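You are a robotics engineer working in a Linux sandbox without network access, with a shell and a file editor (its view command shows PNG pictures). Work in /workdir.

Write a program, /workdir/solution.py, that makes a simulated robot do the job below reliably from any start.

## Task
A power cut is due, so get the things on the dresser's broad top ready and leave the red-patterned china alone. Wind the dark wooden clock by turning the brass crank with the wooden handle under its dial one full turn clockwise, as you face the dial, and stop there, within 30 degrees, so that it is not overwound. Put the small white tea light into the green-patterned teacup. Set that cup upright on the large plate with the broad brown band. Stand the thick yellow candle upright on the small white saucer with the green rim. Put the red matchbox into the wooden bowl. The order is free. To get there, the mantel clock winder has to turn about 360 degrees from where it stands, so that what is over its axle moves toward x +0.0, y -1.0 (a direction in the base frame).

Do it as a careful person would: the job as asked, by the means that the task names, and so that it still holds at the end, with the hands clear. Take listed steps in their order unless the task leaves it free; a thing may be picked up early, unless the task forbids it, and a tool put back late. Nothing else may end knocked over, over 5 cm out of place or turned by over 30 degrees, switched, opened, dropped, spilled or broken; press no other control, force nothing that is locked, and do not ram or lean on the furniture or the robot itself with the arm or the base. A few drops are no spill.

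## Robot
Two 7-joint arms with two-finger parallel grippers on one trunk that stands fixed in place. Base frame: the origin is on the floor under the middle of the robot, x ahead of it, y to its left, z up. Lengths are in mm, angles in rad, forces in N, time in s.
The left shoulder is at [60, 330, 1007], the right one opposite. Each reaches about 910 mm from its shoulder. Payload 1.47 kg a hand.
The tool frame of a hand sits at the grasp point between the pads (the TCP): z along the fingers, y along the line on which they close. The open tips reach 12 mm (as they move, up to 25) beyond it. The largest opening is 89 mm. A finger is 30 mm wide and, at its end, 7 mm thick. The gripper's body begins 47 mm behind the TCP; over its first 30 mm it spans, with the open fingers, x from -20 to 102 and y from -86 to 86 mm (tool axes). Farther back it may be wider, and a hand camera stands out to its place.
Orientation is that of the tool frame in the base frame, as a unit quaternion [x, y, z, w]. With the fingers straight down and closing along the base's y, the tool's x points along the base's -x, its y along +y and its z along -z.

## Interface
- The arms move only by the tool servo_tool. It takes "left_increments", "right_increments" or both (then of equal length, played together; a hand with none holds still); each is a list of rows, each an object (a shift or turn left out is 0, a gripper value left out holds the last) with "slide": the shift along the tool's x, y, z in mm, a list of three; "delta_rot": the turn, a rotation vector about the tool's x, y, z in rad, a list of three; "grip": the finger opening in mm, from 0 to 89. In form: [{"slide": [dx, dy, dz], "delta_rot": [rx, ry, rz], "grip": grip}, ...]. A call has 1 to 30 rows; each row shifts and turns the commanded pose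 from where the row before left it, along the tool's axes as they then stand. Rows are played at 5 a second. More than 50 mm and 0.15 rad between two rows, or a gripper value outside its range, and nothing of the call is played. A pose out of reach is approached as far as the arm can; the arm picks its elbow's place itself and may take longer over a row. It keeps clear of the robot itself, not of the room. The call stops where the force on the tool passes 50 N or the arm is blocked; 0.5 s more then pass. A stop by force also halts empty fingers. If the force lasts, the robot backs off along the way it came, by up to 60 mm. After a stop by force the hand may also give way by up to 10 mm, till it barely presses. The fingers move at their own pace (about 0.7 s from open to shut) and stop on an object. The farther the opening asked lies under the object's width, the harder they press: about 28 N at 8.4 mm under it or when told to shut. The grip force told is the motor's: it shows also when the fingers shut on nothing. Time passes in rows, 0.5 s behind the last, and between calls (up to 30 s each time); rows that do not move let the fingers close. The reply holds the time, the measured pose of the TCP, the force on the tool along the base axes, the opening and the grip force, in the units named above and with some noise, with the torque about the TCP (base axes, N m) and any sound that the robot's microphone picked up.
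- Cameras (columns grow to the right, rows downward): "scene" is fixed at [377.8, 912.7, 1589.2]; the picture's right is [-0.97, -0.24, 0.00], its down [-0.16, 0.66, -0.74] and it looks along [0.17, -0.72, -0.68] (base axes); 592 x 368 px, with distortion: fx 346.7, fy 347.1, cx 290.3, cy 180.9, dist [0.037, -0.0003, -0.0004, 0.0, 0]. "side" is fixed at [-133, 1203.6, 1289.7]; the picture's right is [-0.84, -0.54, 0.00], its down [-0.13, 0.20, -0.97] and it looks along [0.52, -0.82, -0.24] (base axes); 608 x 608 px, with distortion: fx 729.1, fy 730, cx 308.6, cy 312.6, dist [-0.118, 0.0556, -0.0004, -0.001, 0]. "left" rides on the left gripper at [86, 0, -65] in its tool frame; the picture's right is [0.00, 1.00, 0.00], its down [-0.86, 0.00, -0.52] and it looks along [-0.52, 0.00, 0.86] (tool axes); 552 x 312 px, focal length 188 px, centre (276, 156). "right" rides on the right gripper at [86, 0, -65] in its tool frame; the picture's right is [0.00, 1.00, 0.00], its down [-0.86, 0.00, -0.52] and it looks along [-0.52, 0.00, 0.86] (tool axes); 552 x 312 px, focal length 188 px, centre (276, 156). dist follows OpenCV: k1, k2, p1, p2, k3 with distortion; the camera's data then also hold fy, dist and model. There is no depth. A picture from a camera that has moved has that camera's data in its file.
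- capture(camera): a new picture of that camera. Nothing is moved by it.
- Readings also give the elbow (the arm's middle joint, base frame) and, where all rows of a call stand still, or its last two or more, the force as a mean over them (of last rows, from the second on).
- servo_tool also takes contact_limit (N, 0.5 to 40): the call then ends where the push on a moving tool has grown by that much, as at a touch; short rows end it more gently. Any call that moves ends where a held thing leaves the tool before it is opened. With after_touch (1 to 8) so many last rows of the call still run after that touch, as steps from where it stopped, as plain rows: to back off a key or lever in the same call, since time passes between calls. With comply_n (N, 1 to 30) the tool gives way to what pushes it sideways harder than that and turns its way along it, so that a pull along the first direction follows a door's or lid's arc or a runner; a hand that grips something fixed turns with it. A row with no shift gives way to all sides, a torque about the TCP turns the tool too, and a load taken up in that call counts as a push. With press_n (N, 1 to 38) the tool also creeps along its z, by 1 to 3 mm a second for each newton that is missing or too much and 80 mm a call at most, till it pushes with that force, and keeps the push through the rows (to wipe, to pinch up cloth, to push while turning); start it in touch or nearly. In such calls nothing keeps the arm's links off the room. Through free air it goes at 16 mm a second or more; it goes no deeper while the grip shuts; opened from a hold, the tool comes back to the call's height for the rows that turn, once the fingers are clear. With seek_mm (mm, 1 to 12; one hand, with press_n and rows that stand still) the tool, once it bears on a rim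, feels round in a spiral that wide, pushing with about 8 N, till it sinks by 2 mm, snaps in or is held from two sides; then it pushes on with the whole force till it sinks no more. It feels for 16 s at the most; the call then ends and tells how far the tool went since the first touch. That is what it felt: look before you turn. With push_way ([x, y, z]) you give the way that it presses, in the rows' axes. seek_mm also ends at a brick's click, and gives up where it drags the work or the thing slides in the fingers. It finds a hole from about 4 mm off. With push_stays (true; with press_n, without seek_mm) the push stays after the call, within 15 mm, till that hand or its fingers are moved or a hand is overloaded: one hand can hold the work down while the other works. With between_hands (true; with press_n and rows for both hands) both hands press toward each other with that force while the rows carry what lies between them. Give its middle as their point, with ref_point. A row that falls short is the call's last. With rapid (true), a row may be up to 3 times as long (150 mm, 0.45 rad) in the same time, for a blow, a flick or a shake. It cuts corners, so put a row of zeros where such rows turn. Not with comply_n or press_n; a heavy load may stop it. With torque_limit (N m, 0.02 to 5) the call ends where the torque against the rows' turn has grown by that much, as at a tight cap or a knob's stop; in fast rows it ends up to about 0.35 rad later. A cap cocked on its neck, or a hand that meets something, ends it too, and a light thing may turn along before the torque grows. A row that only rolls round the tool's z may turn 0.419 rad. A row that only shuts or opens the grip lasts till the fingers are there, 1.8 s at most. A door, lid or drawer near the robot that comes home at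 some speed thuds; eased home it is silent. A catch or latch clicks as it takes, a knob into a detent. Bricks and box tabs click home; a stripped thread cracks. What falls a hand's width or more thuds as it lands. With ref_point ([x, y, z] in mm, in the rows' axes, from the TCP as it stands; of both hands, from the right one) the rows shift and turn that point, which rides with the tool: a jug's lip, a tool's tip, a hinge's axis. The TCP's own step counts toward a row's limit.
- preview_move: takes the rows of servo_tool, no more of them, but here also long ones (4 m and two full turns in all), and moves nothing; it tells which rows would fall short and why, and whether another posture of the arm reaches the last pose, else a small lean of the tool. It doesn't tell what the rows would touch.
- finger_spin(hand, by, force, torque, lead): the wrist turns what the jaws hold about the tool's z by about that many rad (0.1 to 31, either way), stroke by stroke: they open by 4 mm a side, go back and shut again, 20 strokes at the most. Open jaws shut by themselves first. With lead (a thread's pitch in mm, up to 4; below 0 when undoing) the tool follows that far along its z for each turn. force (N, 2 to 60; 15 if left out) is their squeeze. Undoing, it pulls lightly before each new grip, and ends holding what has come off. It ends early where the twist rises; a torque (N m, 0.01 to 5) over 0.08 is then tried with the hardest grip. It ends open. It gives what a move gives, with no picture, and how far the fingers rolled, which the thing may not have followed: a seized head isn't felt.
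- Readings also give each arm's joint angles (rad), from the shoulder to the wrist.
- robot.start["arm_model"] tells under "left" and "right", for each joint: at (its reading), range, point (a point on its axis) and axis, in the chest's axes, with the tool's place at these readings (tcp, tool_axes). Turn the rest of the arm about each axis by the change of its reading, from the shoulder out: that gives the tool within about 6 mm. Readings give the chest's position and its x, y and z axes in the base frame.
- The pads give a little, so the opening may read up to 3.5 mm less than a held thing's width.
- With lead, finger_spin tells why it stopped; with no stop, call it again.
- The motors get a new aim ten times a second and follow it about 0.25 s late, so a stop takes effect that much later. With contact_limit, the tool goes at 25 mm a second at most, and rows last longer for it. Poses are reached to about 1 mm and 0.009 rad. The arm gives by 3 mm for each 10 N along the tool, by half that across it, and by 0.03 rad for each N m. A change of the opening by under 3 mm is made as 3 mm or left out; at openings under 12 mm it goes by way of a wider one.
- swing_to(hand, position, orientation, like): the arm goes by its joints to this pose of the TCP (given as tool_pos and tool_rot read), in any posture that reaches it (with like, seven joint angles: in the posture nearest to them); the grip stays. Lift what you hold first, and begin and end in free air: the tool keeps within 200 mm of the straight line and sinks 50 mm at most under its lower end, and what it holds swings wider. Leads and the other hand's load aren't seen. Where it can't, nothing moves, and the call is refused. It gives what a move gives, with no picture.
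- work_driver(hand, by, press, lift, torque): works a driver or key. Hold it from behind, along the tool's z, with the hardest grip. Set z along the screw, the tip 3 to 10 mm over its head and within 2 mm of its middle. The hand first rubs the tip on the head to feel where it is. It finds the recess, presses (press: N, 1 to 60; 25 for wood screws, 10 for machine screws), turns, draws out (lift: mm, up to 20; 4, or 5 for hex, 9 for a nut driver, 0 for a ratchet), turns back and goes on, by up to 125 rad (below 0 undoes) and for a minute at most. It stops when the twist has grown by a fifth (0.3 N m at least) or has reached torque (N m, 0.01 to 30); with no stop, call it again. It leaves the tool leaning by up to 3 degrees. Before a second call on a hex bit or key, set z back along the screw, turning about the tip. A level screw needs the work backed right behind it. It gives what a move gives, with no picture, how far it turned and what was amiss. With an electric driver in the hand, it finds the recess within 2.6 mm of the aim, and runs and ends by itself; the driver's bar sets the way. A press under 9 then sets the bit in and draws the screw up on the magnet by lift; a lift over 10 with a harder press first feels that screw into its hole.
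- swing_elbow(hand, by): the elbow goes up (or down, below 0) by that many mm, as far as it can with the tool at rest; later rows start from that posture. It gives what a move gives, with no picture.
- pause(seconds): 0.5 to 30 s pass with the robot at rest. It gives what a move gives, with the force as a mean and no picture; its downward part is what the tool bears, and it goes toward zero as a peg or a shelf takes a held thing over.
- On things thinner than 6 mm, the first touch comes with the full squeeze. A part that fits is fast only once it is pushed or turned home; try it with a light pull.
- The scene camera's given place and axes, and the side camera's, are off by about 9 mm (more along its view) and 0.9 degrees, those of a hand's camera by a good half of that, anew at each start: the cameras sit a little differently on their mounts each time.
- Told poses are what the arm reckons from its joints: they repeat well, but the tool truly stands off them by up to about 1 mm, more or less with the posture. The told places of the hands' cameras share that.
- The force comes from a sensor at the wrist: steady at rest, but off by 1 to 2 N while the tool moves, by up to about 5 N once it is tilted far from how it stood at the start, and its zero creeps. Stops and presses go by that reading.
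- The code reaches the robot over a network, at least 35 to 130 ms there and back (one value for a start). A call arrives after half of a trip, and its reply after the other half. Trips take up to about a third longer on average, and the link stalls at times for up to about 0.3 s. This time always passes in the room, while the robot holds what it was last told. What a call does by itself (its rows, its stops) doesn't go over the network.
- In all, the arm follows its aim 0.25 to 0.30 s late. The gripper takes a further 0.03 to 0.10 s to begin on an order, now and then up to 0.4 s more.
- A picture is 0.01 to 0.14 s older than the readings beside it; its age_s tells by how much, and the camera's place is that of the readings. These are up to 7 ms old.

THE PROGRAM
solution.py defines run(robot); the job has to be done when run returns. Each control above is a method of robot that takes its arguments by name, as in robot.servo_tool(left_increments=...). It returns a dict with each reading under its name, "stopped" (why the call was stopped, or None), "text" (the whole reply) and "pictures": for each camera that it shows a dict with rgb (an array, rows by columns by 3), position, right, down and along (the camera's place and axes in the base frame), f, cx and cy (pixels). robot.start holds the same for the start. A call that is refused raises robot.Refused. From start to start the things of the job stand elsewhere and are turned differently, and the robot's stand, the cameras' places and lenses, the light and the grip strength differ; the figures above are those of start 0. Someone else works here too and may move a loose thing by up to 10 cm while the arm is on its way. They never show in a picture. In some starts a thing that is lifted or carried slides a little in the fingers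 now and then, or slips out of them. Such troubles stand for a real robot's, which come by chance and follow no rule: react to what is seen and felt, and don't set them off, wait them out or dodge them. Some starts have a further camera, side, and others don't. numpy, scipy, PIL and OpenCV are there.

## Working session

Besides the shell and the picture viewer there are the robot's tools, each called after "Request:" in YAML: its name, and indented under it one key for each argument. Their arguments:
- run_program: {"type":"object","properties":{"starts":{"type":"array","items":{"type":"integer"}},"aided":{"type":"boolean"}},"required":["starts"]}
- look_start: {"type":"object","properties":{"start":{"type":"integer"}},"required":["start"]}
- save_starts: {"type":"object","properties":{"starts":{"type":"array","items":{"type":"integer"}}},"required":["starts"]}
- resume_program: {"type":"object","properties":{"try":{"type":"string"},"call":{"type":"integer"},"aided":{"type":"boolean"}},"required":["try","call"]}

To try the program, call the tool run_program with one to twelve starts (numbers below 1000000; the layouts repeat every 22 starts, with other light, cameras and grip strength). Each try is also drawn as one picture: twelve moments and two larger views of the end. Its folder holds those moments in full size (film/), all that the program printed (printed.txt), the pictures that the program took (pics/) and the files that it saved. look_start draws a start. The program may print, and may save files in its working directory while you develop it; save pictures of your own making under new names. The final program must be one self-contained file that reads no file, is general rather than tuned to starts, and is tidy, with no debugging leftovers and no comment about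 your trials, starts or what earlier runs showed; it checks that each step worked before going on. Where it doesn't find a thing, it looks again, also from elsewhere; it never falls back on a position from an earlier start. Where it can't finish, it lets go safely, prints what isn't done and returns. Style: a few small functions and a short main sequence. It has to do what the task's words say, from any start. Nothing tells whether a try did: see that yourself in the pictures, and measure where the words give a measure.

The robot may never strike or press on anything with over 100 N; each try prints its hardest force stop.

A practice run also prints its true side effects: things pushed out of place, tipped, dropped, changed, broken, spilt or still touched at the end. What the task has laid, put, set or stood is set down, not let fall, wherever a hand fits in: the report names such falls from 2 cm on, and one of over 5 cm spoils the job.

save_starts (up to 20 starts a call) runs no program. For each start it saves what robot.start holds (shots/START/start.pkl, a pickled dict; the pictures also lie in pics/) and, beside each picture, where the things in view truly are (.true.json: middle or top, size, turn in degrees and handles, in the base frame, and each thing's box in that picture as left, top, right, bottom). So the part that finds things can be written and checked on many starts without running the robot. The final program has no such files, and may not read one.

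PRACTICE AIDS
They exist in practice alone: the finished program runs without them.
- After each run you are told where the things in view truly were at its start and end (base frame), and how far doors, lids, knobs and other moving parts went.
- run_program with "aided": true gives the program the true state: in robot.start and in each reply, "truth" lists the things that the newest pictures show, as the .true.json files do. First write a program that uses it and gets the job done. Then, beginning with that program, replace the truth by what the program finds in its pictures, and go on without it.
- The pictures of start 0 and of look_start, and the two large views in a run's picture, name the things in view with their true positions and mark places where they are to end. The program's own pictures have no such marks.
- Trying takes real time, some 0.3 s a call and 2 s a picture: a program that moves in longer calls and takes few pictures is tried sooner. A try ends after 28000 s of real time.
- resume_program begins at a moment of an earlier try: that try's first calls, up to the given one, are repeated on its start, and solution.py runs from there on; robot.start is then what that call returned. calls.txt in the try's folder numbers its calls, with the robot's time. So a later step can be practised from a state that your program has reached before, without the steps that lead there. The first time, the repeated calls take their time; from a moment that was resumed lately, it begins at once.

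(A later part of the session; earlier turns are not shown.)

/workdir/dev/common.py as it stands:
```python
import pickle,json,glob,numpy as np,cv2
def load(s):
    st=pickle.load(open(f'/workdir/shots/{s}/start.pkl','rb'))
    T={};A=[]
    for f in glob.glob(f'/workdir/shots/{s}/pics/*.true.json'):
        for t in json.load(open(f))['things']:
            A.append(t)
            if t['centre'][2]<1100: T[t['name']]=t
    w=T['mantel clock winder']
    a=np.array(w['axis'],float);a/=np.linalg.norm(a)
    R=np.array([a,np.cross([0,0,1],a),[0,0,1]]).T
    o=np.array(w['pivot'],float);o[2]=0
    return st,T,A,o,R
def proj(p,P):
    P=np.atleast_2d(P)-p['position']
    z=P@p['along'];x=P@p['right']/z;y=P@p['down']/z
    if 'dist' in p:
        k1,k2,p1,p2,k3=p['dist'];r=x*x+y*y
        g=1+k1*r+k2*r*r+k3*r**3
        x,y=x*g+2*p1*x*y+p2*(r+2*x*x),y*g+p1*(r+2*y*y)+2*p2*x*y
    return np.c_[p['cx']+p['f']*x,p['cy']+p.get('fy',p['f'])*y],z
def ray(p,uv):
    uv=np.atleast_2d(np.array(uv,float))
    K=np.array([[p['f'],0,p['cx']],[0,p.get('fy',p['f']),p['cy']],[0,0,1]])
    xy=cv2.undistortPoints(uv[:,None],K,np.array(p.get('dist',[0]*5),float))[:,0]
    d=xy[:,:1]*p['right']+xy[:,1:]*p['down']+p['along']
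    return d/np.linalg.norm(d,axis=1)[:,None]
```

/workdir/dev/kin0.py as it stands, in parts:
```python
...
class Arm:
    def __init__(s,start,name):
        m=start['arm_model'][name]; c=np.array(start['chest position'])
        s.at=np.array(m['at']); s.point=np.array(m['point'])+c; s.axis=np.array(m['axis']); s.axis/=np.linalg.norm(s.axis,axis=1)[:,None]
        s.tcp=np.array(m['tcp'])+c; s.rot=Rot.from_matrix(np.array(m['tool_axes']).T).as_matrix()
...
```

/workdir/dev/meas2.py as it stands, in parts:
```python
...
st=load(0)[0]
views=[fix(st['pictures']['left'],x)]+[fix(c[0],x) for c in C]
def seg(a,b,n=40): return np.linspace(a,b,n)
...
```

View /workdir/start0/pics/000_scene.png

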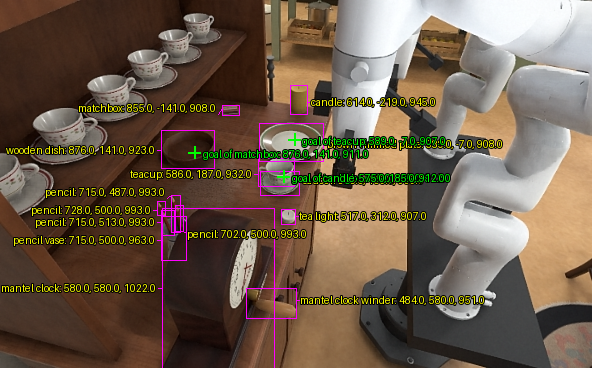

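View /workdir/start0/pics/000_side.png

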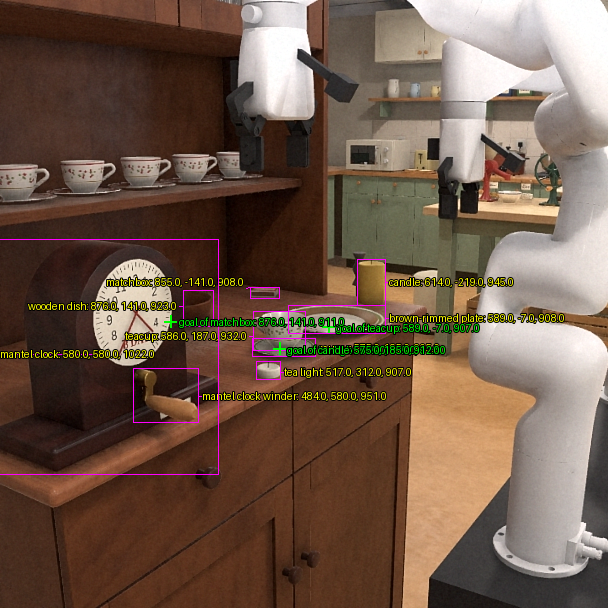

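```bash
cd /workdir/dev; cat list2.py; python list2.py | head -80; python - <<'E'
from common import *
st,T,A,o,R=load(0)
print(st['arm_model'])
print({k:(v if k!='rgb' else v.shape) for k,v in st['pictures']['left'].items()})
print(json.dumps(T,indent=0)[:2500].replace('\n',' '))
E
```

```text
from common import *
names=['tea light','teacup','saucer','brown-rimmed plate','candle','matchbox','wooden dish']
print(names)
oth=set()
for s in range(22):
    st,T,A,o,R=load(s)
    yaw=np.degrees(np.arctan2(R[1,0],R[0,0]))
    f=lambda p:((np.array(p)-o)@R).round().astype(int)[:2].tolist()
    print(s,round(yaw),'L',f([60,330,0]),'R',f([60,-330,0]),'|',*[f(T[n]['centre']) for n in names], round(T['matchbox']['yaw']-yaw)%180,round(T['teacup']['yaw']-yaw), round(T['wooden dish']['yaw']-yaw)%180)
    for t in A:
        if t['name'] not in names or t['centre'][2]>1100:
            oth.add((t['name'],tuple(f(t['centre'])),t['centre'][2],str(t.get('size')),str(f(t['pivot'])+[t['pivot'][2]] if 'pivot' in t else ''),str([f(h)+[h[2]] for h in t.get('handles',[])])))
for x in sorted(oth):print(x)
['tea light', 'teacup', 'saucer', 'brown-rimmed plate', 'candle', 'matchbox', 'wooden dish']
0 0 L [-470, -250] R [-470, -910] | [-13, -268] [56, -393] [45, -395] [59, -587] [84, -799] [325, -721] [346, -439] 25 10 169
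1 -45 L [-771, -359] R [-304, -826] | [107, -200] [56, -392] [45, -395] [244, -484] [71, -730] [208, -668] [282, -226] 136 10 97
2 -45 L [-721, -357] R [-254, -824] | [28, -209] [57, -393] [45, -395] [79, -598] [178, -768] [36, -810] [226, -331] 75 10 164
3 0 L [-438, 100] R [-438, -560] | [86, -266] [56, -393] [45, -395] [120, -560] [152, -750] [281, -708] [358, -243] 150 10 99
4 0 L [-557, 100] R [-557, -560] | [-77, -311] [56, -393] [45, -395] [189, -632] [9, -752] [-59, -655] [269, -251] 128 10 146
5 -45 L [-721, -271] R [-254, -738] | [33, -216] [57, -393] [45, -396] [88, -598] [113, -779] [279, -617] [259, -322] 84 10 144
6 0 L [-570, -460] R [-570, -1120] | [61, -193] [56, -393] [45, -395] [120, -560] [144, -809] [266, -627] [252, -254] 77 10 15
7 -45 L [-721, -289] R [-254, -756] | [-17, -269] [57, -393] [45, -395] [298, -611] [115, -718] [-16, -576] [278, -310] 111 10 70
8 0 L [-527, 0] R [-527, -660] | [-63, -460] [56, -393] [45, -395] [120, -560] [-59, -594] [262, -708] [235, -237] 90 10 94
9 0 L [-470, 40] R [-470, -620] | [22, -225] [56, -393] [45, -395] [254, -558] [7, -783] [255, -756] [254, -267] 88 10 148
10 -45 L [-721, -243] R [-254, -709] | [86, -277] [57, -393] [46, -395] [87, -617] [74, -824] [332, -629] [396, -325] 114 10 4
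11 0 L [-470, -175] R [-470, -835] | [22, -258] [56, -393] [45, -395] [318, -574] [164, -831] [120, -742] [349, -206] 176 10 79
12 0 L [-470, 33] R [-470, -627] | [-1, -198] [56, -393] [45, -395] [120, -560] [34, -726] [291, -646] [338, -210] 58 10 178
13 -45 L [-721, -332] R [-255, -799] | [-8, -190] [55, -393] [45, -395] [117, -581] [1, -805] [262, -589] [281, -296] 104 10 46
14 0 L [-506, -100] R [-506, -760] | [-56, -118] [56, -393] [45, -395] [266, -523] [-10, -666] [-16, -757] [345, -175] 83 10 176
15 0 L [-435, -100] R [-435, -760] | [30, -213] [56, -393] [45, -395] [120, -560] [59, -751] [345, -660] [258, -242] 59 10 115
16 0 L [-510, -200] R [-510, -860] | [-60, -160] [56, -393] [45, -395] [120, -560] [-55, -699] [116, -739] [359, -362] 147 10 112
17 -45 L [-767, -105] R [-300, -571] | [52, -194] [57, -393] [46, -395] [120, -560] [-60, -624] [276, -599] [262, -209] 19 10 178
18 -45 L [-721, -217] R [-254, -684] | [56, -281] [57, -393] [45, -395] [255, -588] [71, -795] [293, -745] [390, -223] 166 10 137
19 -90 L [-860, -546] R [-200, -546] | [88, -226] [56, -393] [45, -395] [279, -550] [162, -832] [94, -615] [370, -173] 27 10 61
20 -45 L [-721, -118] R [-254, -585] | [-1, -194] [57, -393] [45, -395] [120, -560] [49, -732] [292, -614] [323, -245] 147 10 140
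21 -45 L [-771, -105] R [-304, -571] | [-21, -204] [57, -393] [45, -395] [120, -560] [-54, -739] [315, -669] [255, -324] 133 10 76
('dresser right glass door', (215, -611), 1626.0, 'None', '[207, -838, 1452.0]', '[[182, -413, 1530.0]]')
('drinking glass', (315, -758), 1520.0, '[72.0, 68.0, 100.0]', '', '[]')
('drinking glass', (315, -690), 1520.0, '[72.0, 68.0, 100.0]', '', '[]')
('drinking glass', (315, -673), 1520.0, '[72.0, 68.0, 100.0]', '', '[]')
('drinking glass', (315, -632), 1520.0, '[72.0, 68.0, 100.0]', '', '[]')
('drinking glass', (315, -605), 1520.0, '[72.0, 68.0, 100.0]', '', '[]')
('drinking glass', (315, -587), 1520.0, '[72.0, 68.0, 100.0]', '', '[]')
('drinking glass', (315, -547), 1520.0, '[72.0, 68.0, 100.0]', '', '[]')
('mantel clock', (50, 0), 1022.0, '[300.0, 120.0, 245.0]', '', '[]')
('mantel clock winder', (-47, 0), 951.0, 'None', '[0, 0, 974.0]', '[[-62, 0, 944.0]]')
('mantel clock winder', (-47, 0), 951.0, 'None', '[0, 0, 974.0]', '[[-62, 1, 944.0]]')
('mantel clock winder', (-46, -1), 951.0, 'None', '[0, 0, 974.0]', '[[-62, -1, 944.0]]')
('mantel clock winder', (-46, -1), 951.0, 'None', '[0, 0, 974.0]', '[[-62, 0, 944.0]]')
('mantel clock winder', (-46, 0), 951.0, 'None', '[0, 0, 974.0]', '[[-62, 0, 944.0]]')
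('mantel clock winder', (-46, 1), 951.0, 'None', '[0, 0, 974.0]', '[[-62, 1, 944.0]]')
('pencil', (172, -80), 993.0, '[7.0, 7.0, 175.0]', '', '[]')
('pencil', (185, -93), 993.0, '[7.0, 7.0, 175.0]', '', '[]')
('pencil', (185, -67), 993.0, '[7.0, 7.0, 175.0]', '', '[]')
('pencil', (198, -80), 993.0, '[7.0, 7.0, 175.0]', '', '[]')
('pencil vase', (185, -80), 963.0, '[66.0, 66.0, 126.0]', '', '[]')
('saucer', (335, -642), 1176.0, '[132.0, 132.0, 11.0]', '', '[]')
('saucer', (335, -498), 1176.0, '[132.0, 132.0, 11.0]', '', '[]')
('saucer', (335, -352), 1176.0, '[132.0, 132.0, 11.0]', '', '[]')
('saucer', (335, -208), 1176.0, '[132.0, 132.0, 11.0]', '', '[]')
('saucer', (339, -642), 1176.0, '[132.0, 132.0, 11.0]', '', '[]')
('saucer', (339, -498), 1176.0, '[132.0, 132.0, 11.0]', '', '[]')
('saucer', (339, -352), 1176.0, '[132.0, 132.0, 11.0]', '', '[]')
('saucer', (339, -208), 1176.0, '[132.0, 132.0, 11.0]', '', '[]')
('saucer', (385, -745), 1176.0, '[132.0, 132.0, 11.0]', '', '[]')
('saucer', (385, -705), 1176.0, '[132.0, 132.0, 11.0]', '', '[]')
('saucer', (385, -677), 1176.0, '[132.0, 132.0, 11.0]', '', '[]')
('saucer', (385, -613), 1176.0, '[132.0, 132.0, 11.0]', '', '[]')
('saucer', (385, -600), 1176.0, '[132.0, 132.0, 11.0]', '', '[]')
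('saucer', (385, -559), 1176.0, '[132.0, 132.0, 11.0]', '', '[]')
('saucer', (385, -532), 1176.0, '[132.0, 132.0, 11.0]', '', '[]')
('saucer', (385, -469), 1176.0, '[132.0, 132.0, 11.0]', '', '[]')
('saucer', (385, -415), 1176.0, '[132.0, 132.0, 11.0]', '', '[]')
('saucer', (385, -387), 1176.0, '[132.0, 132.0, 11.0]', '', '[]')
('teacup', (330, -652), 1202.0, '[100.0, 74.0, 57.0]', '', '[]')
('teacup', (330, -508), 1202.0, '[100.0, 74.0, 57.0]', '', '[]')
('teacup', (330, -362), 1202.0, '[100.0, 74.0, 57.0]', '', '[]')
('teacup', (330, -217), 1202.0, '[100.0, 74.0, 57.0]', '', '[]')
('teacup', (334, -652), 1202.0, '[100.0, 74.0, 57.0]', '', '[]')
('teacup', (334, -508), 1202.0, '[100.0, 74.0, 57.0]', '', '[]')
('teacup', (334, -362), 1202.0, '[100.0, 74.0, 57.0]', '', '[]')
('teacup', (334, -217), 1202.0, '[100.0, 74.0, 57.0]', '', '[]')
('teacup', (380, -754), 1202.0, '[100.0, 74.0, 57.0]', '', '[]')
('teacup', (380, -715), 1202.0, '[100.0, 74.0, 57.0]', '', '[]')
('teacup', (380, -687), 1202.0, '[100.0, 74.0, 57.0]', '', '[]')
('teacup', (380, -624), 1202.0, '[100.0, 74.0, 57.0]', '', '[]')
('teacup', (380, -610), 1202.0, '[100.0, 74.0, 57.0]', '', '[]')
('teacup', (380, -570), 1202.0, '[100.0, 74.0, 57.0]', '', '[]')
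('teacup', (380, -542), 1202.0, '[100.0, 74.0, 57.0]', '', '[]')
('teacup', (380, -479), 1202.0, '[100.0, 74.0, 57.0]', '', '[]')
('teacup', (380, -425), 1202.0, '[100.0, 74.0, 57.0]', '', '[]')
('teacup', (380, -397), 1202.0, '[100.0, 74.0, 57.0]', '', '[]')
{'left': {'at': [-1.34513, -0.32393, 0.66706, 1.4378, 0.21398, 1.95285, 2.51956], 'range': [[-3.05433, 3.05433], [-2.02458, 2.05949], [-3.05433, 3.05433], [-0.05236, 3.15905], [-3.05433, 3.05433], [-1.65806, 3.10669], [-3.05433, 3.05433]], 'point': [[60.0, 330.0, 0.0], [60.0, 330.0, 0.0], [39.1, 239.1, 277.8], [79.5, 270.0, 290.9], [324.2, 425.5, 489.1], [324.2, 425.5, 489.1], [386.0, 469.8, 392.1]], 'axis': [[0.0, 0.0, -1.0], [-0.9747, 0.2237, 0.0], [0.0712, 0.3102, -0.948], [-0.6345, 0.7474, 0.1969], [-0.7534, -0.5412, -0.3735], [-0.5834, 0.8122, -0.0001], [-0.0007, -0.0003, 1.0]], 'slides': [False, False, False, False, False, False, False], 'tcp': [386.1, 469.9, 242.3], 'tool_axes': [[-1.0, -0.0009, -0.0007], [-0.0009, 1.0, 0.0003], [0.0007, 0.0003, -1.0]]}, 'right': {'at': [0.8505, -0.09442, 0.08116, 1.61391, 0.00733, 1.62281, -2.20959], 'range': [[-3.05433, 3.05433], [-2.02458, 2.05949], [-3.05433, 3.05433], [-0.05236, 3.15905], [-3.05433, 3.05433], [-1.65806, 3.10669], [-3.05433, 3.05433]], 'point': [[60.0, -330.0, 0.0], [60.0, -330.0, 0.0], [41.8, -350.8, 291.7], [72.9, -308.8, 296.6], [274.1, -37.1, 391.5], [274.1, -37.1, 391.5], [319.4, 23.8, 294.4]], 'axis': [[0.0, 0.0, 1.0], [-0.7516, 0.6596, 0.0], [-0.0622, -0.0709, 0.9955], [-0.8024, 0.5967, -0.0076], [0.5957, 0.8016, 0.051], [-0.8026, 0.5965, -0.0004], [-0.0003, -0.0011, -1.0]], 'slides': [False, False, False, False, False, False, False], 'tcp': [319.4, 23.7, 144.6], 'tool_axes': [[-1.0, 0.0002, 0.0003], [0.0002, 1.0, -0.0011], [-0.0003, -0.0011, -1.0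]]}}
{'position': array([ 299.4,  469.2, 1313.2]), 'right': array([-0.001 ,  1.    ,  0.0013]), 'down': array([8.553e-01, 1.000e-04, 5.182e-01]), 'along': array([ 0.5182,  0.0016, -0.8553]), 'f': 187.9, 'cx': 276.0, 'cy': 156.0, 'age_s': 0.048, 'rgb': (312, 552, 3)}
{ "mantel clock winder": { "name": "mantel clock winder", "centre": [ 484.0, 580.0, 951.0 ], "handles": [ [ 468.0, 580.0, 944.0 ] ], "moves": "turns", "axis": [ 1.0, 0.0, 0.0 ], "pivot": [ 530.0, 580.0, 974.0 ], "now": 0.0, "shut_open": [ 0.0, 360.0 ], "box": [ 322, 116, 336, 166 ] }, "tea light": { "name": "tea light", "centre": [ 517.0, 312.0, 907.0 ], "size": [ 38.0, 38.0, 15.0 ], "yaw": 176.0, "tilt": 0, "foot_top_z": [ 900.0, 915.0 ], "box": [ 203, 136, 220, 152 ] }, "teacup": { "name": "teacup", "centre": [ 586.0, 187.0, 932.0 ], "size": [ 100.0, 74.0, 57.0 ], "yaw": 10.0, "tilt": 0, "foot_top_z": [ 904.0, 961.0 ], "box": [ 138, 157, 177, 192 ] }, "brown-rimmed plate": { "name": "brown-rimmed plate", "centre": [ 589.0, -7.0, 908.0 ], "size": [ 210.0, 210.0, 16.0 ], "yaw": 177.0, "tilt": 0, "foot_top_z": [ 900.0, 916.0 ], "box": [ 45, 133, 137, 200 ] }, "candle": { "name": "candle", "centre": [ 614.0, -219.0, 945.0 ], "size": [ 60.0, 60.0, 89.0 ], "yaw": 108.0, "tilt": 0, "foot_top_z": [ 900.0, 989.0 ], "box": [ 0, 166, 36, 203 ] }, "saucer": { "name": "saucer", "centre": [ 575.0, 185.0, 905.0 ], "size": [ 112.0, 112.0, 10.0 ], "yaw": 8.0, "tilt": 0, "foot_top_z": [ 900.0, 910.0 ], "box": [ 144, 145, 189, 181 ] }, "matchbox": { "name": "matchbox", "centre": [ 855.0, -141.0, 908.0 ], "size": [ 60.0, 37.0, 16.0 ], "yaw": 25.0, "tilt": 0, "foot_top_z": [ 900.0, 916.0 ], "box": [ 80, 225, 107, 243 ] }, "wooden dish": { "name": "wooden dish", "centre": [ 876.0, 141.0, 923.0 ], "size": [ 156.0, 148.0, 46.0 ],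 "yaw": 169.0, "tilt": 0, "foot_top_z": [ 900.0, 946.0 ], "box": [ 150, 228, 162, 247 ] }, "mantel clock": { "name": "mantel clock", "centre": [ 580.0, 580.0, 1022.0 ], "size": [ 300.0, 120.0, 245.0 ], "yaw": -90.0, "tilt": 0, "foot_top_z": [ 900.0, 1145.0 ], "box": [ 260, 144, 396, 269 ] }, "pencil": { "name": "pencil", "centre": [ 728.0, 500.0, 993.0 ], "size": [ 7.0, 7.0, 175.0 ], "yaw": 0.0, "tilt": 4, "foot_top_z": [ 905.0, 1080.0 ], "box": [ 287, 234, 292, 271 ] }, "pencil vase": { "name": "pencil vase", "centre": [ 715.0, 500.0, 963.0 ], "size": [ 66.0, 66.0, 126.0 ], "yaw": 0.0, "tilt": 0, "foot_top_z": [ 900.0, 1026.0 ], "box": [ 275, 196, 293, 244 ] } }
```

```bash
cd /workdir/dev; cat sheet.py; python sheet.py /tmp/a.png 4 0.8 $(for i in 1 2 3 4 5 6 7 8 9 10 11 12 13 14 15 16 17 18 19 20; do ls ../shots/$i/pics/*scene.png; done)
```

```text
import cv2,sys,glob,numpy as np,os
out=sys.argv[1];cols=int(sys.argv[2]);sc=float(sys.argv[3])
ims=[]
for f in sys.argv[4:]:
    im=cv2.imread(f); im=cv2.resize(im,None,fx=sc,fy=sc,interpolation=cv2.INTER_CUBIC if sc>1 else cv2.INTER_AREA)
    cv2.putText(im,os.path.basename(f)[:-4],(4,14),0,.45,(0,255,255),1); ims.append(im)
h=max(i.shape[0] for i in ims);w=max(i.shape[1] for i in ims)
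ims=[cv2.copyMakeBorder(i,0,h-i.shape[0],0,w-i.shape[1],0) for i in ims]
while len(ims)%cols: ims.append(ims[0]*0)
cv2.imwrite(out,np.vstack([np.hstack(ims[i:i+cols]) for i in range(0,len(ims),cols)]))
```

View /tmp/a.png

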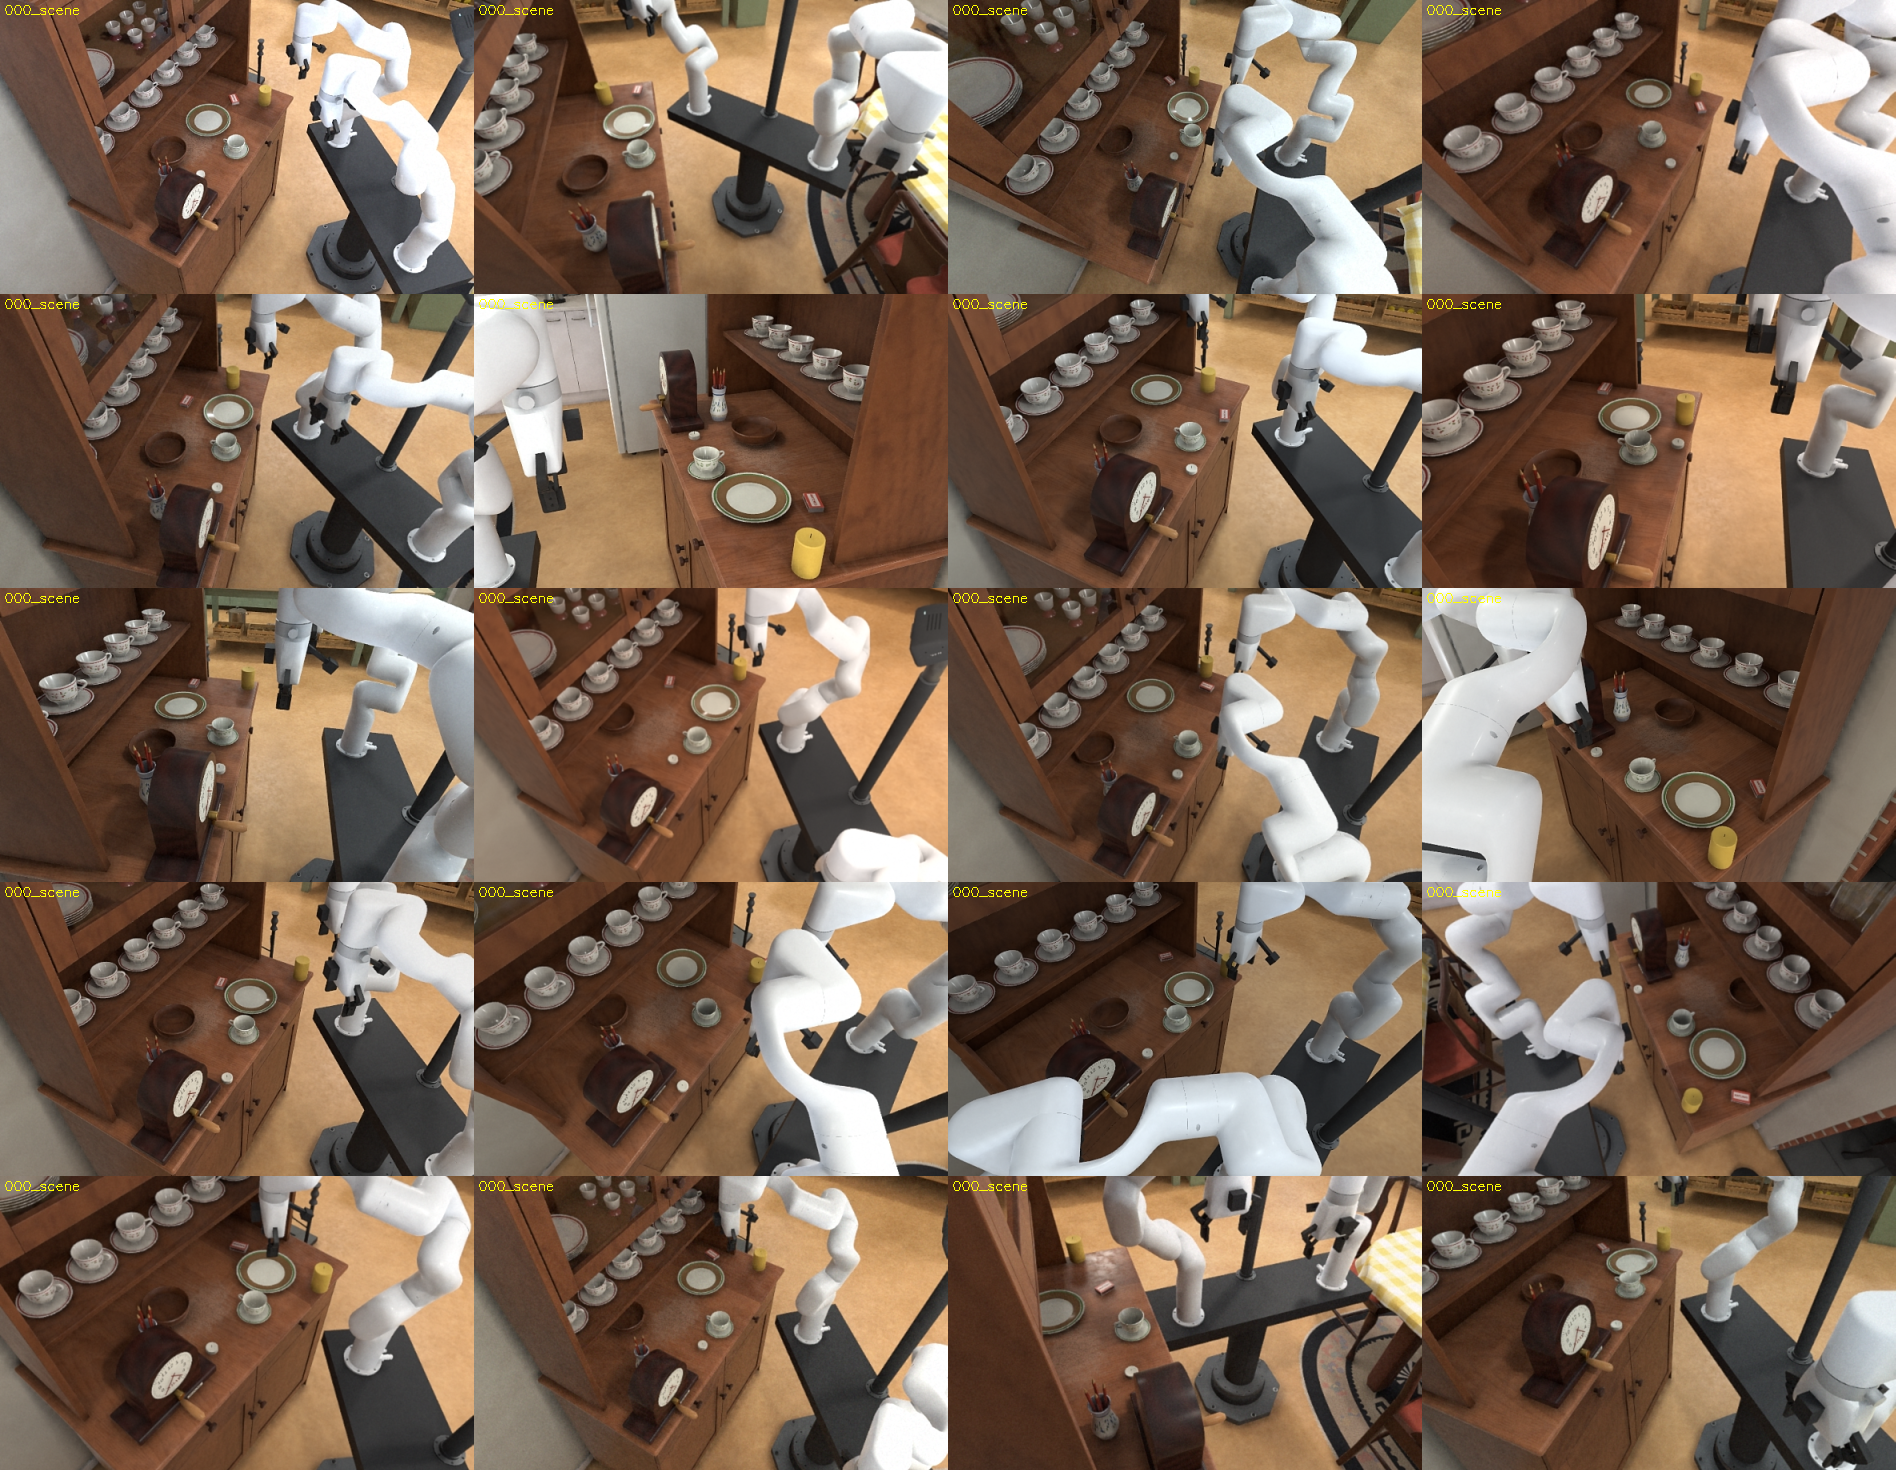

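```bash
cd /workdir/dev; python sheet.py /tmp/b.png 4 0.85 $(for i in 1 2 3 4 5 6 7 8 9 10 11 12; do ls ../shots/$i/pics/*left.png ../shots/$i/pics/*right.png; done); python - <<'E'
from common import *
for s in range(22):
    st,T,A,o,R=load(s)
    print(s,round(np.degrees(np.arctan2(R[1,0],R[0,0]))),o[:2],st['left_tool_pos'],st['right_tool_pos'],st['chest position'],st['pictures']['scene']['position'],'side' in st['pictures'], st['left_joint angles'],st['right_joint angles'])
E
```

```text
0 0 [530. 580.] [386.1, 469.8, 1249.4] [319.4, 23.5, 1151.6] [0.0, 0.1, 1007.0] [ 377.8  912.7 1589.2] True [-1.346, -0.325, 0.667, 1.438, 0.215, 1.953, 2.52] [0.85, -0.094, 0.082, 1.614, 0.007, 1.623, -2.21]
1 -45 [859.  39.] [390.6, 15.7, 1281.6] [316.5, -377.0, 1206.7] [0.1, -0.1, 1007.0] [ 917.5  818.  2272.1] True [0.738, 0.34, 0.04, 0.607, -0.016, 2.194, -2.374] [-0.897, -0.67, 0.365, 1.855, 0.237, 1.916, 2.616]
2 -45 [822.  73.] [435.1, 470.3, 1151.5] [337.4, -368.2, 1272.3] [0.1, 0.3, 1006.9] [1039.3  388.3 1748.6] True [-1.199, -0.304, 0.674, 1.742, 0.188, 1.639, 2.608] [1.492, -0.78, -0.616, 1.452, -0.567, 2.281, -2.512]
3 0 [498. 230.] [382.8, 80.9, 1211.2] [417.6, -281.4, 1180.8] [0.0, -0.1, 1007.2] [ 390.6  453.4 1853.9] True [0.609, -0.124, 0.042, 1.464, 0.005, 1.801, -2.491] [1.593, -0.71, -0.838, 1.707, -0.539, 1.906, -2.443]
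4 0 [617. 230.] [314.1, 63.3, 1251.2] [329.9, -210.8, 1244.5] [-0.1, -0.2, 1007.1] [ 303.3  505.4 1724.3] True [0.696, -0.183, 0.091, 1.393, 0.019, 1.93, -2.351] [1.309, -0.534, -0.497, 1.613, -0.269, 1.991, -2.382]
5 -45 [761.  12.] [318.8, -31.4, 1151.3] [344.7, -357.0, 1227.6] [0.2, -0.2, 1007.0] [ 963.2  468.9 1955.1] True [0.714, -0.075, 0.22, 1.593, 0.017, 1.623, -2.206] [-1.194, -0.665, 0.553, 1.7, 0.367, 2.005, 2.559]
6 0 [630. 790.] [186.0, 710.0, 1211.2] [319.5, 22.6, 1189.5] [-0.2, 0.1, 1007.0] [ 405.8 -532.2 1564.1] True [-1.204, -0.147, -0.038, 1.487, -0.009, 1.803, 1.897] [0.853, -0.052, 0.079, 1.454, 0.003, 1.738, -2.21]
7 -45 [774.  25.] [317.7, -41.2, 1151.5] [428.8, -506.3, 1210.3] [-0.1, 0.2, 1006.9] [ 882.3  646.  1841. ] True [0.805, -0.049, 0.154, 1.564, 0.007, 1.625, -2.183] [-1.649, -0.257, 0.969, 1.459, 0.218, 1.824, 2.501]
8 0 [587. 330.] [306.5, 92.7, 1257.4] [361.8, -152.5, 1253.1] [-0.1, 0.1, 1006.8] [ 400.1  707.1 1610.9] True [0.682, -0.251, 0.061, 1.436, 0.017, 1.957, -2.393] [1.087, -0.265, -0.41, 1.436, -0.112, 1.946, -2.491]
9 0 [530. 290.] [383.8, 79.7, 1204.6] [316.1, -231.1, 1218.1] [0.0, -0.1, 1007.0] [ 402.8  727.2 1575.2] True [0.634, -0.127, 0.023, 1.489, 0.002, 1.782, -2.485] [1.19, -0.637, -0.429, 1.78, -0.267, 1.939, -2.405]
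10 -45 [741.  -8.] [344.2, 402.8, 1189.1] [270.7, -375.0, 1268.9] [0.1, -0.1, 1006.9] [ 687.1  621.5 2202.1] True [1.482, -1.066, -0.627, 1.787, -0.688, 2.204, -2.445] [-0.948, -0.66, 0.3, 1.637, 0.216, 2.131, 2.546]
11 0 [530. 505.] [372.1, 275.5, 1185.5] [457.9, -67.0, 1193.8] [0.0, -0.2, 1007.1] [ 214.3  906.2 2027. ] True [1.356, -0.7, -0.654, 1.812, -0.426, 1.888, -2.457] [0.354, 0.105, 0.257, 1.258, -0.028, 1.78, -2.539]
12 0 [530. 297.] [362.6, 148.1, 1179.2] [352.7, -169.3, 1247.8] [0.0, 0.1, 1007.0] [ 135.9 -702.  1656.9] True [1.112, -0.393, -0.408, 1.773, -0.155, 1.73, -2.436] [1.272, -0.368, -0.517, 1.508, -0.19, 1.95, -2.431]
13 -45 [805.  55.] [391.0, 17.2, 1278.7] [277.4, -277.0, 1246.0] [0.0, 0.1, 1007.1] [ 840.4  646.2 1935.7] True [0.759, 0.305, -0.007, 0.675, 0.003, 2.161, -2.386] [1.15, -0.735, -0.37, 1.73, -0.283, 2.093, -2.416]
14 0 [566. 430.] [345.7, 183.1, 1248.1] [377.1, -104.4, 1181.0] [-0.0, -0.1, 1007.1] [ 282.4  518.5 1819.3] True [1.281, -0.415, -0.511, 1.536, -0.216, 1.967, -2.419] [0.813, -0.234, -0.159, 1.665, -0.038, 1.709, -2.487]
15 0 [495. 430.] [318.5, 635.8, 1178.2] [379.2, -100.2, 1175.8] [-0.0, 0.0, 1007.0] [  44.6  570.8 1806.3] True [-0.799, -0.195, -0.059, 1.639, -0.012, 1.698, 2.283] [0.799, -0.227, -0.143, 1.674, -0.033, 1.691, -2.484]
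16 0 [570. 530.] [374.7, 271.6, 1211.9] [319.5, -22.6, 1151.2] [0.1, 0.1, 1007.0] [ 320.6 -357.6 1824.7] True [1.22, -0.569, -0.609, 1.702, -0.332, 1.908, -2.566] [0.782, -0.218, 0.073, 1.74, 0.016, 1.62, -2.286]
17 -45 [ 676. -138.] [344.9, 403.2, 1151.1] [393.9, -471.5, 1179.7] [-0.0, 0.2, 1006.9] [ 564.7  376.8 1929.4] True [-1.016, -0.672, 0.452, 2.012, 0.283, 1.745, 2.532] [-1.054, -0.374, 0.478, 1.744, 0.169, 1.73, 2.566]
18 -45 [723. -26.] [339.9, 419.5, 1151.5] [407.5, -506.4, 1211.8] [-0.1, -0.2, 1007.0] [ 758.7  616.4 2206.7] True [-1.072, -0.674, 0.452, 2.012, 0.281, 1.745, 2.484] [-1.1, -0.216, 0.513, 1.52, 0.108, 1.81, 2.569]
19 -90 [ 606. -530.] [318.9, -29.9, 1151.5] [313.7, -340.9, 1267.1] [-0.0, -0.0, 1007.1] [ 980.6 -673.4 1725.8] True [0.794, -0.079, 0.143, 1.597, 0.01, 1.623, -2.204] [1.548, -0.836, -0.541, 1.529, -0.536, 2.297, -2.349]
20 -45 [653. -96.] [344.7, 402.6, 1152.5] [251.1, -388.4, 1250.4] [-0.0, -0.1, 1007.2] [ 704.7  587.4 1696. ] True [1.234, -1.016, -0.661, 1.957, -0.611, 2.004, -2.588] [-0.981, -0.735, 0.26, 1.749, 0.201, 2.101, 2.457]
21 -45 [ 679. -141.] [344.2, 402.8, 1235.7] [348.4, -427.8, 1176.2] [0.0, 0.0, 1007.1] [ 381.   533.9 1854.8] True [1.431, -0.897, -0.634, 1.597, -0.627, 2.231, -2.555] [-1.018, -0.583, 0.419, 1.899, 0.232, 1.78, 2.531]
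```

View /tmp/b.png

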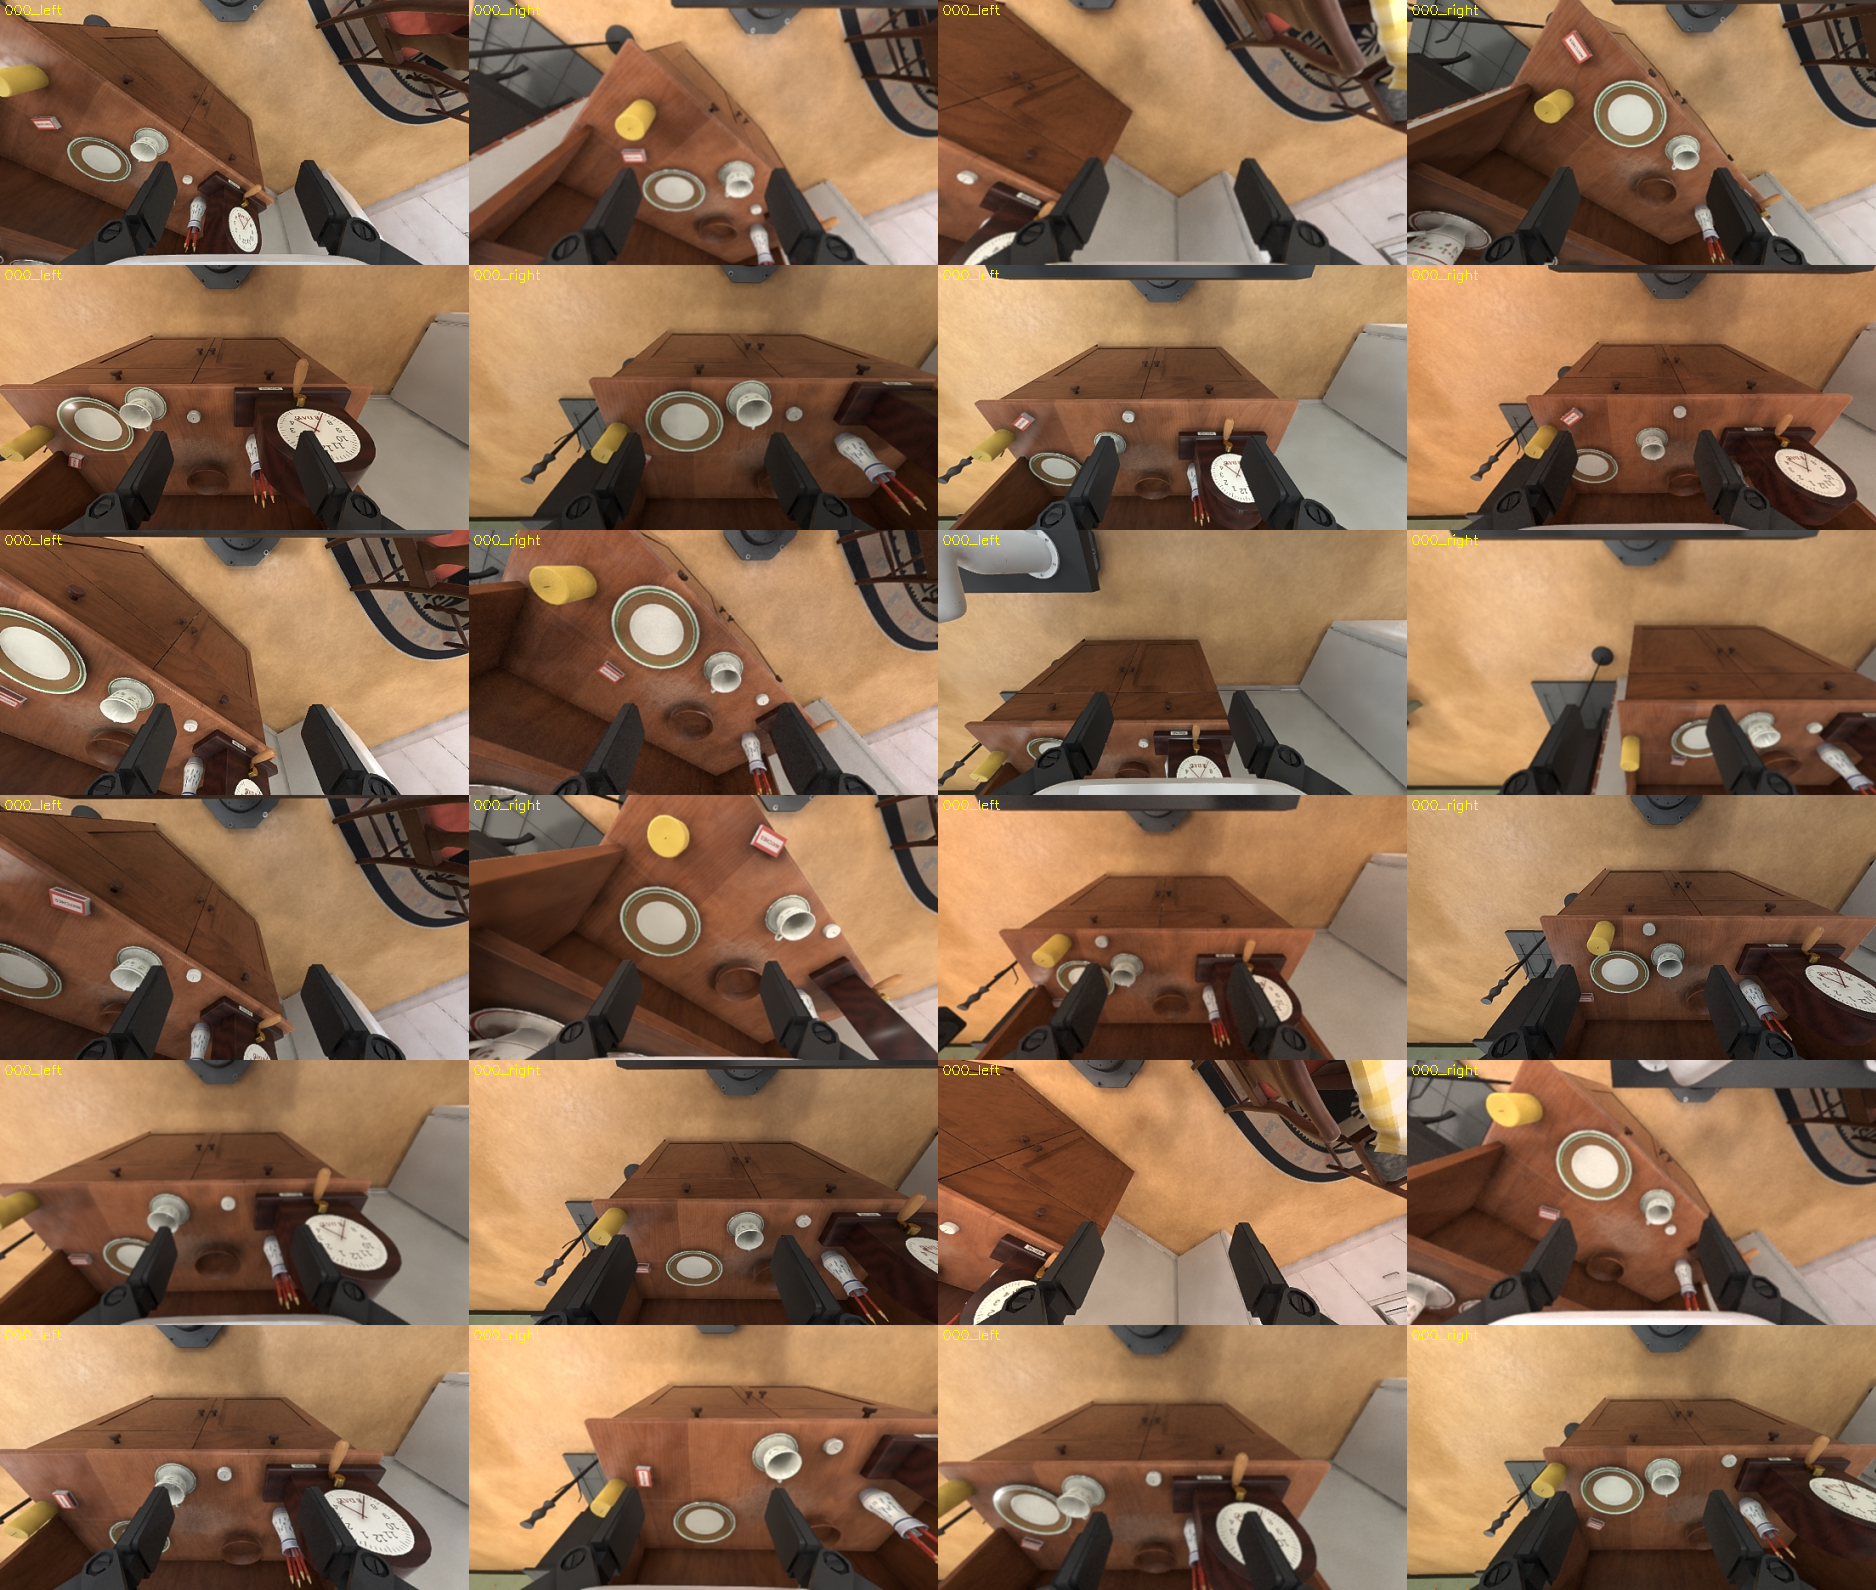

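```bash
cd /workdir/dev; python - <<'E'
from common import *
for s in list(range(24))+[44]:
    st,T,A,o,R=load(s)
    f=lambda p:((np.array(p)-o)@R).round().astype(int)[:2].tolist()
    S=sorted({tuple(f(t['centre'])) for t in A if t['name']=='saucer' and t['centre'][2]>1100},key=lambda x:x[1])
    D={(t['name'],tuple(f(t['pivot']))) for t in A if 'pivot' in t and 'winder' not in t['name']}
    print(s,S,D)
E
```

```text
0 [] set()
1 [] set()
2 [(385, -745), (385, -600)] {('dresser right glass door', (207, -838))}
3 [] set()
4 [] set()
5 [(385, -613), (385, -469)] set()
6 [] set()
7 [(385, -677), (385, -532), (385, -387)] set()
8 [] set()
9 [] set()
10 [] set()
11 [] set()
12 [] set()
13 [] set()
14 [] set()
15 [] set()
16 [] set()
17 [(339, -642), (339, -498), (339, -352), (339, -208)] set()
18 [(385, -705), (385, -559), (385, -415)] set()
19 [] set()
20 [] set()
21 [(335, -642), (335, -498), (335, -352), (335, -208)] set()
22 [] set()
23 [(385, -697), (385, -552), (385, -407)] set()
44 [] set()
```

```bash
cd /workdir/dev; cat > red.py <<'E'
from common import *
import sys
ims=[]
for s in range(int(sys.argv[1]),int(sys.argv[2])):
    st,T,A,o,R=load(s)
    for c in ('scene','left','right'):
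        L=np.log(cv2.GaussianBlur(st['pictures'][c]['rgb'].astype(np.float32),(0,0),1.5)+4)
        red=L[...,0]+.5*L[...,2]-1.5*L[...,1]
        im=cv2.applyColorMap(np.clip((red+.1)/.6*255,0,255).astype(np.uint8),cv2.COLORMAP_JET)
        ims.append(cv2.resize(im,(310,180),interpolation=cv2.INTER_AREA))
cv2.imwrite('/tmp/a.png',np.vstack([np.hstack(ims[i:i+6]) for i in range(0,len(ims),6)]))
E
python red.py 0 16
```

```text
(no output)
```

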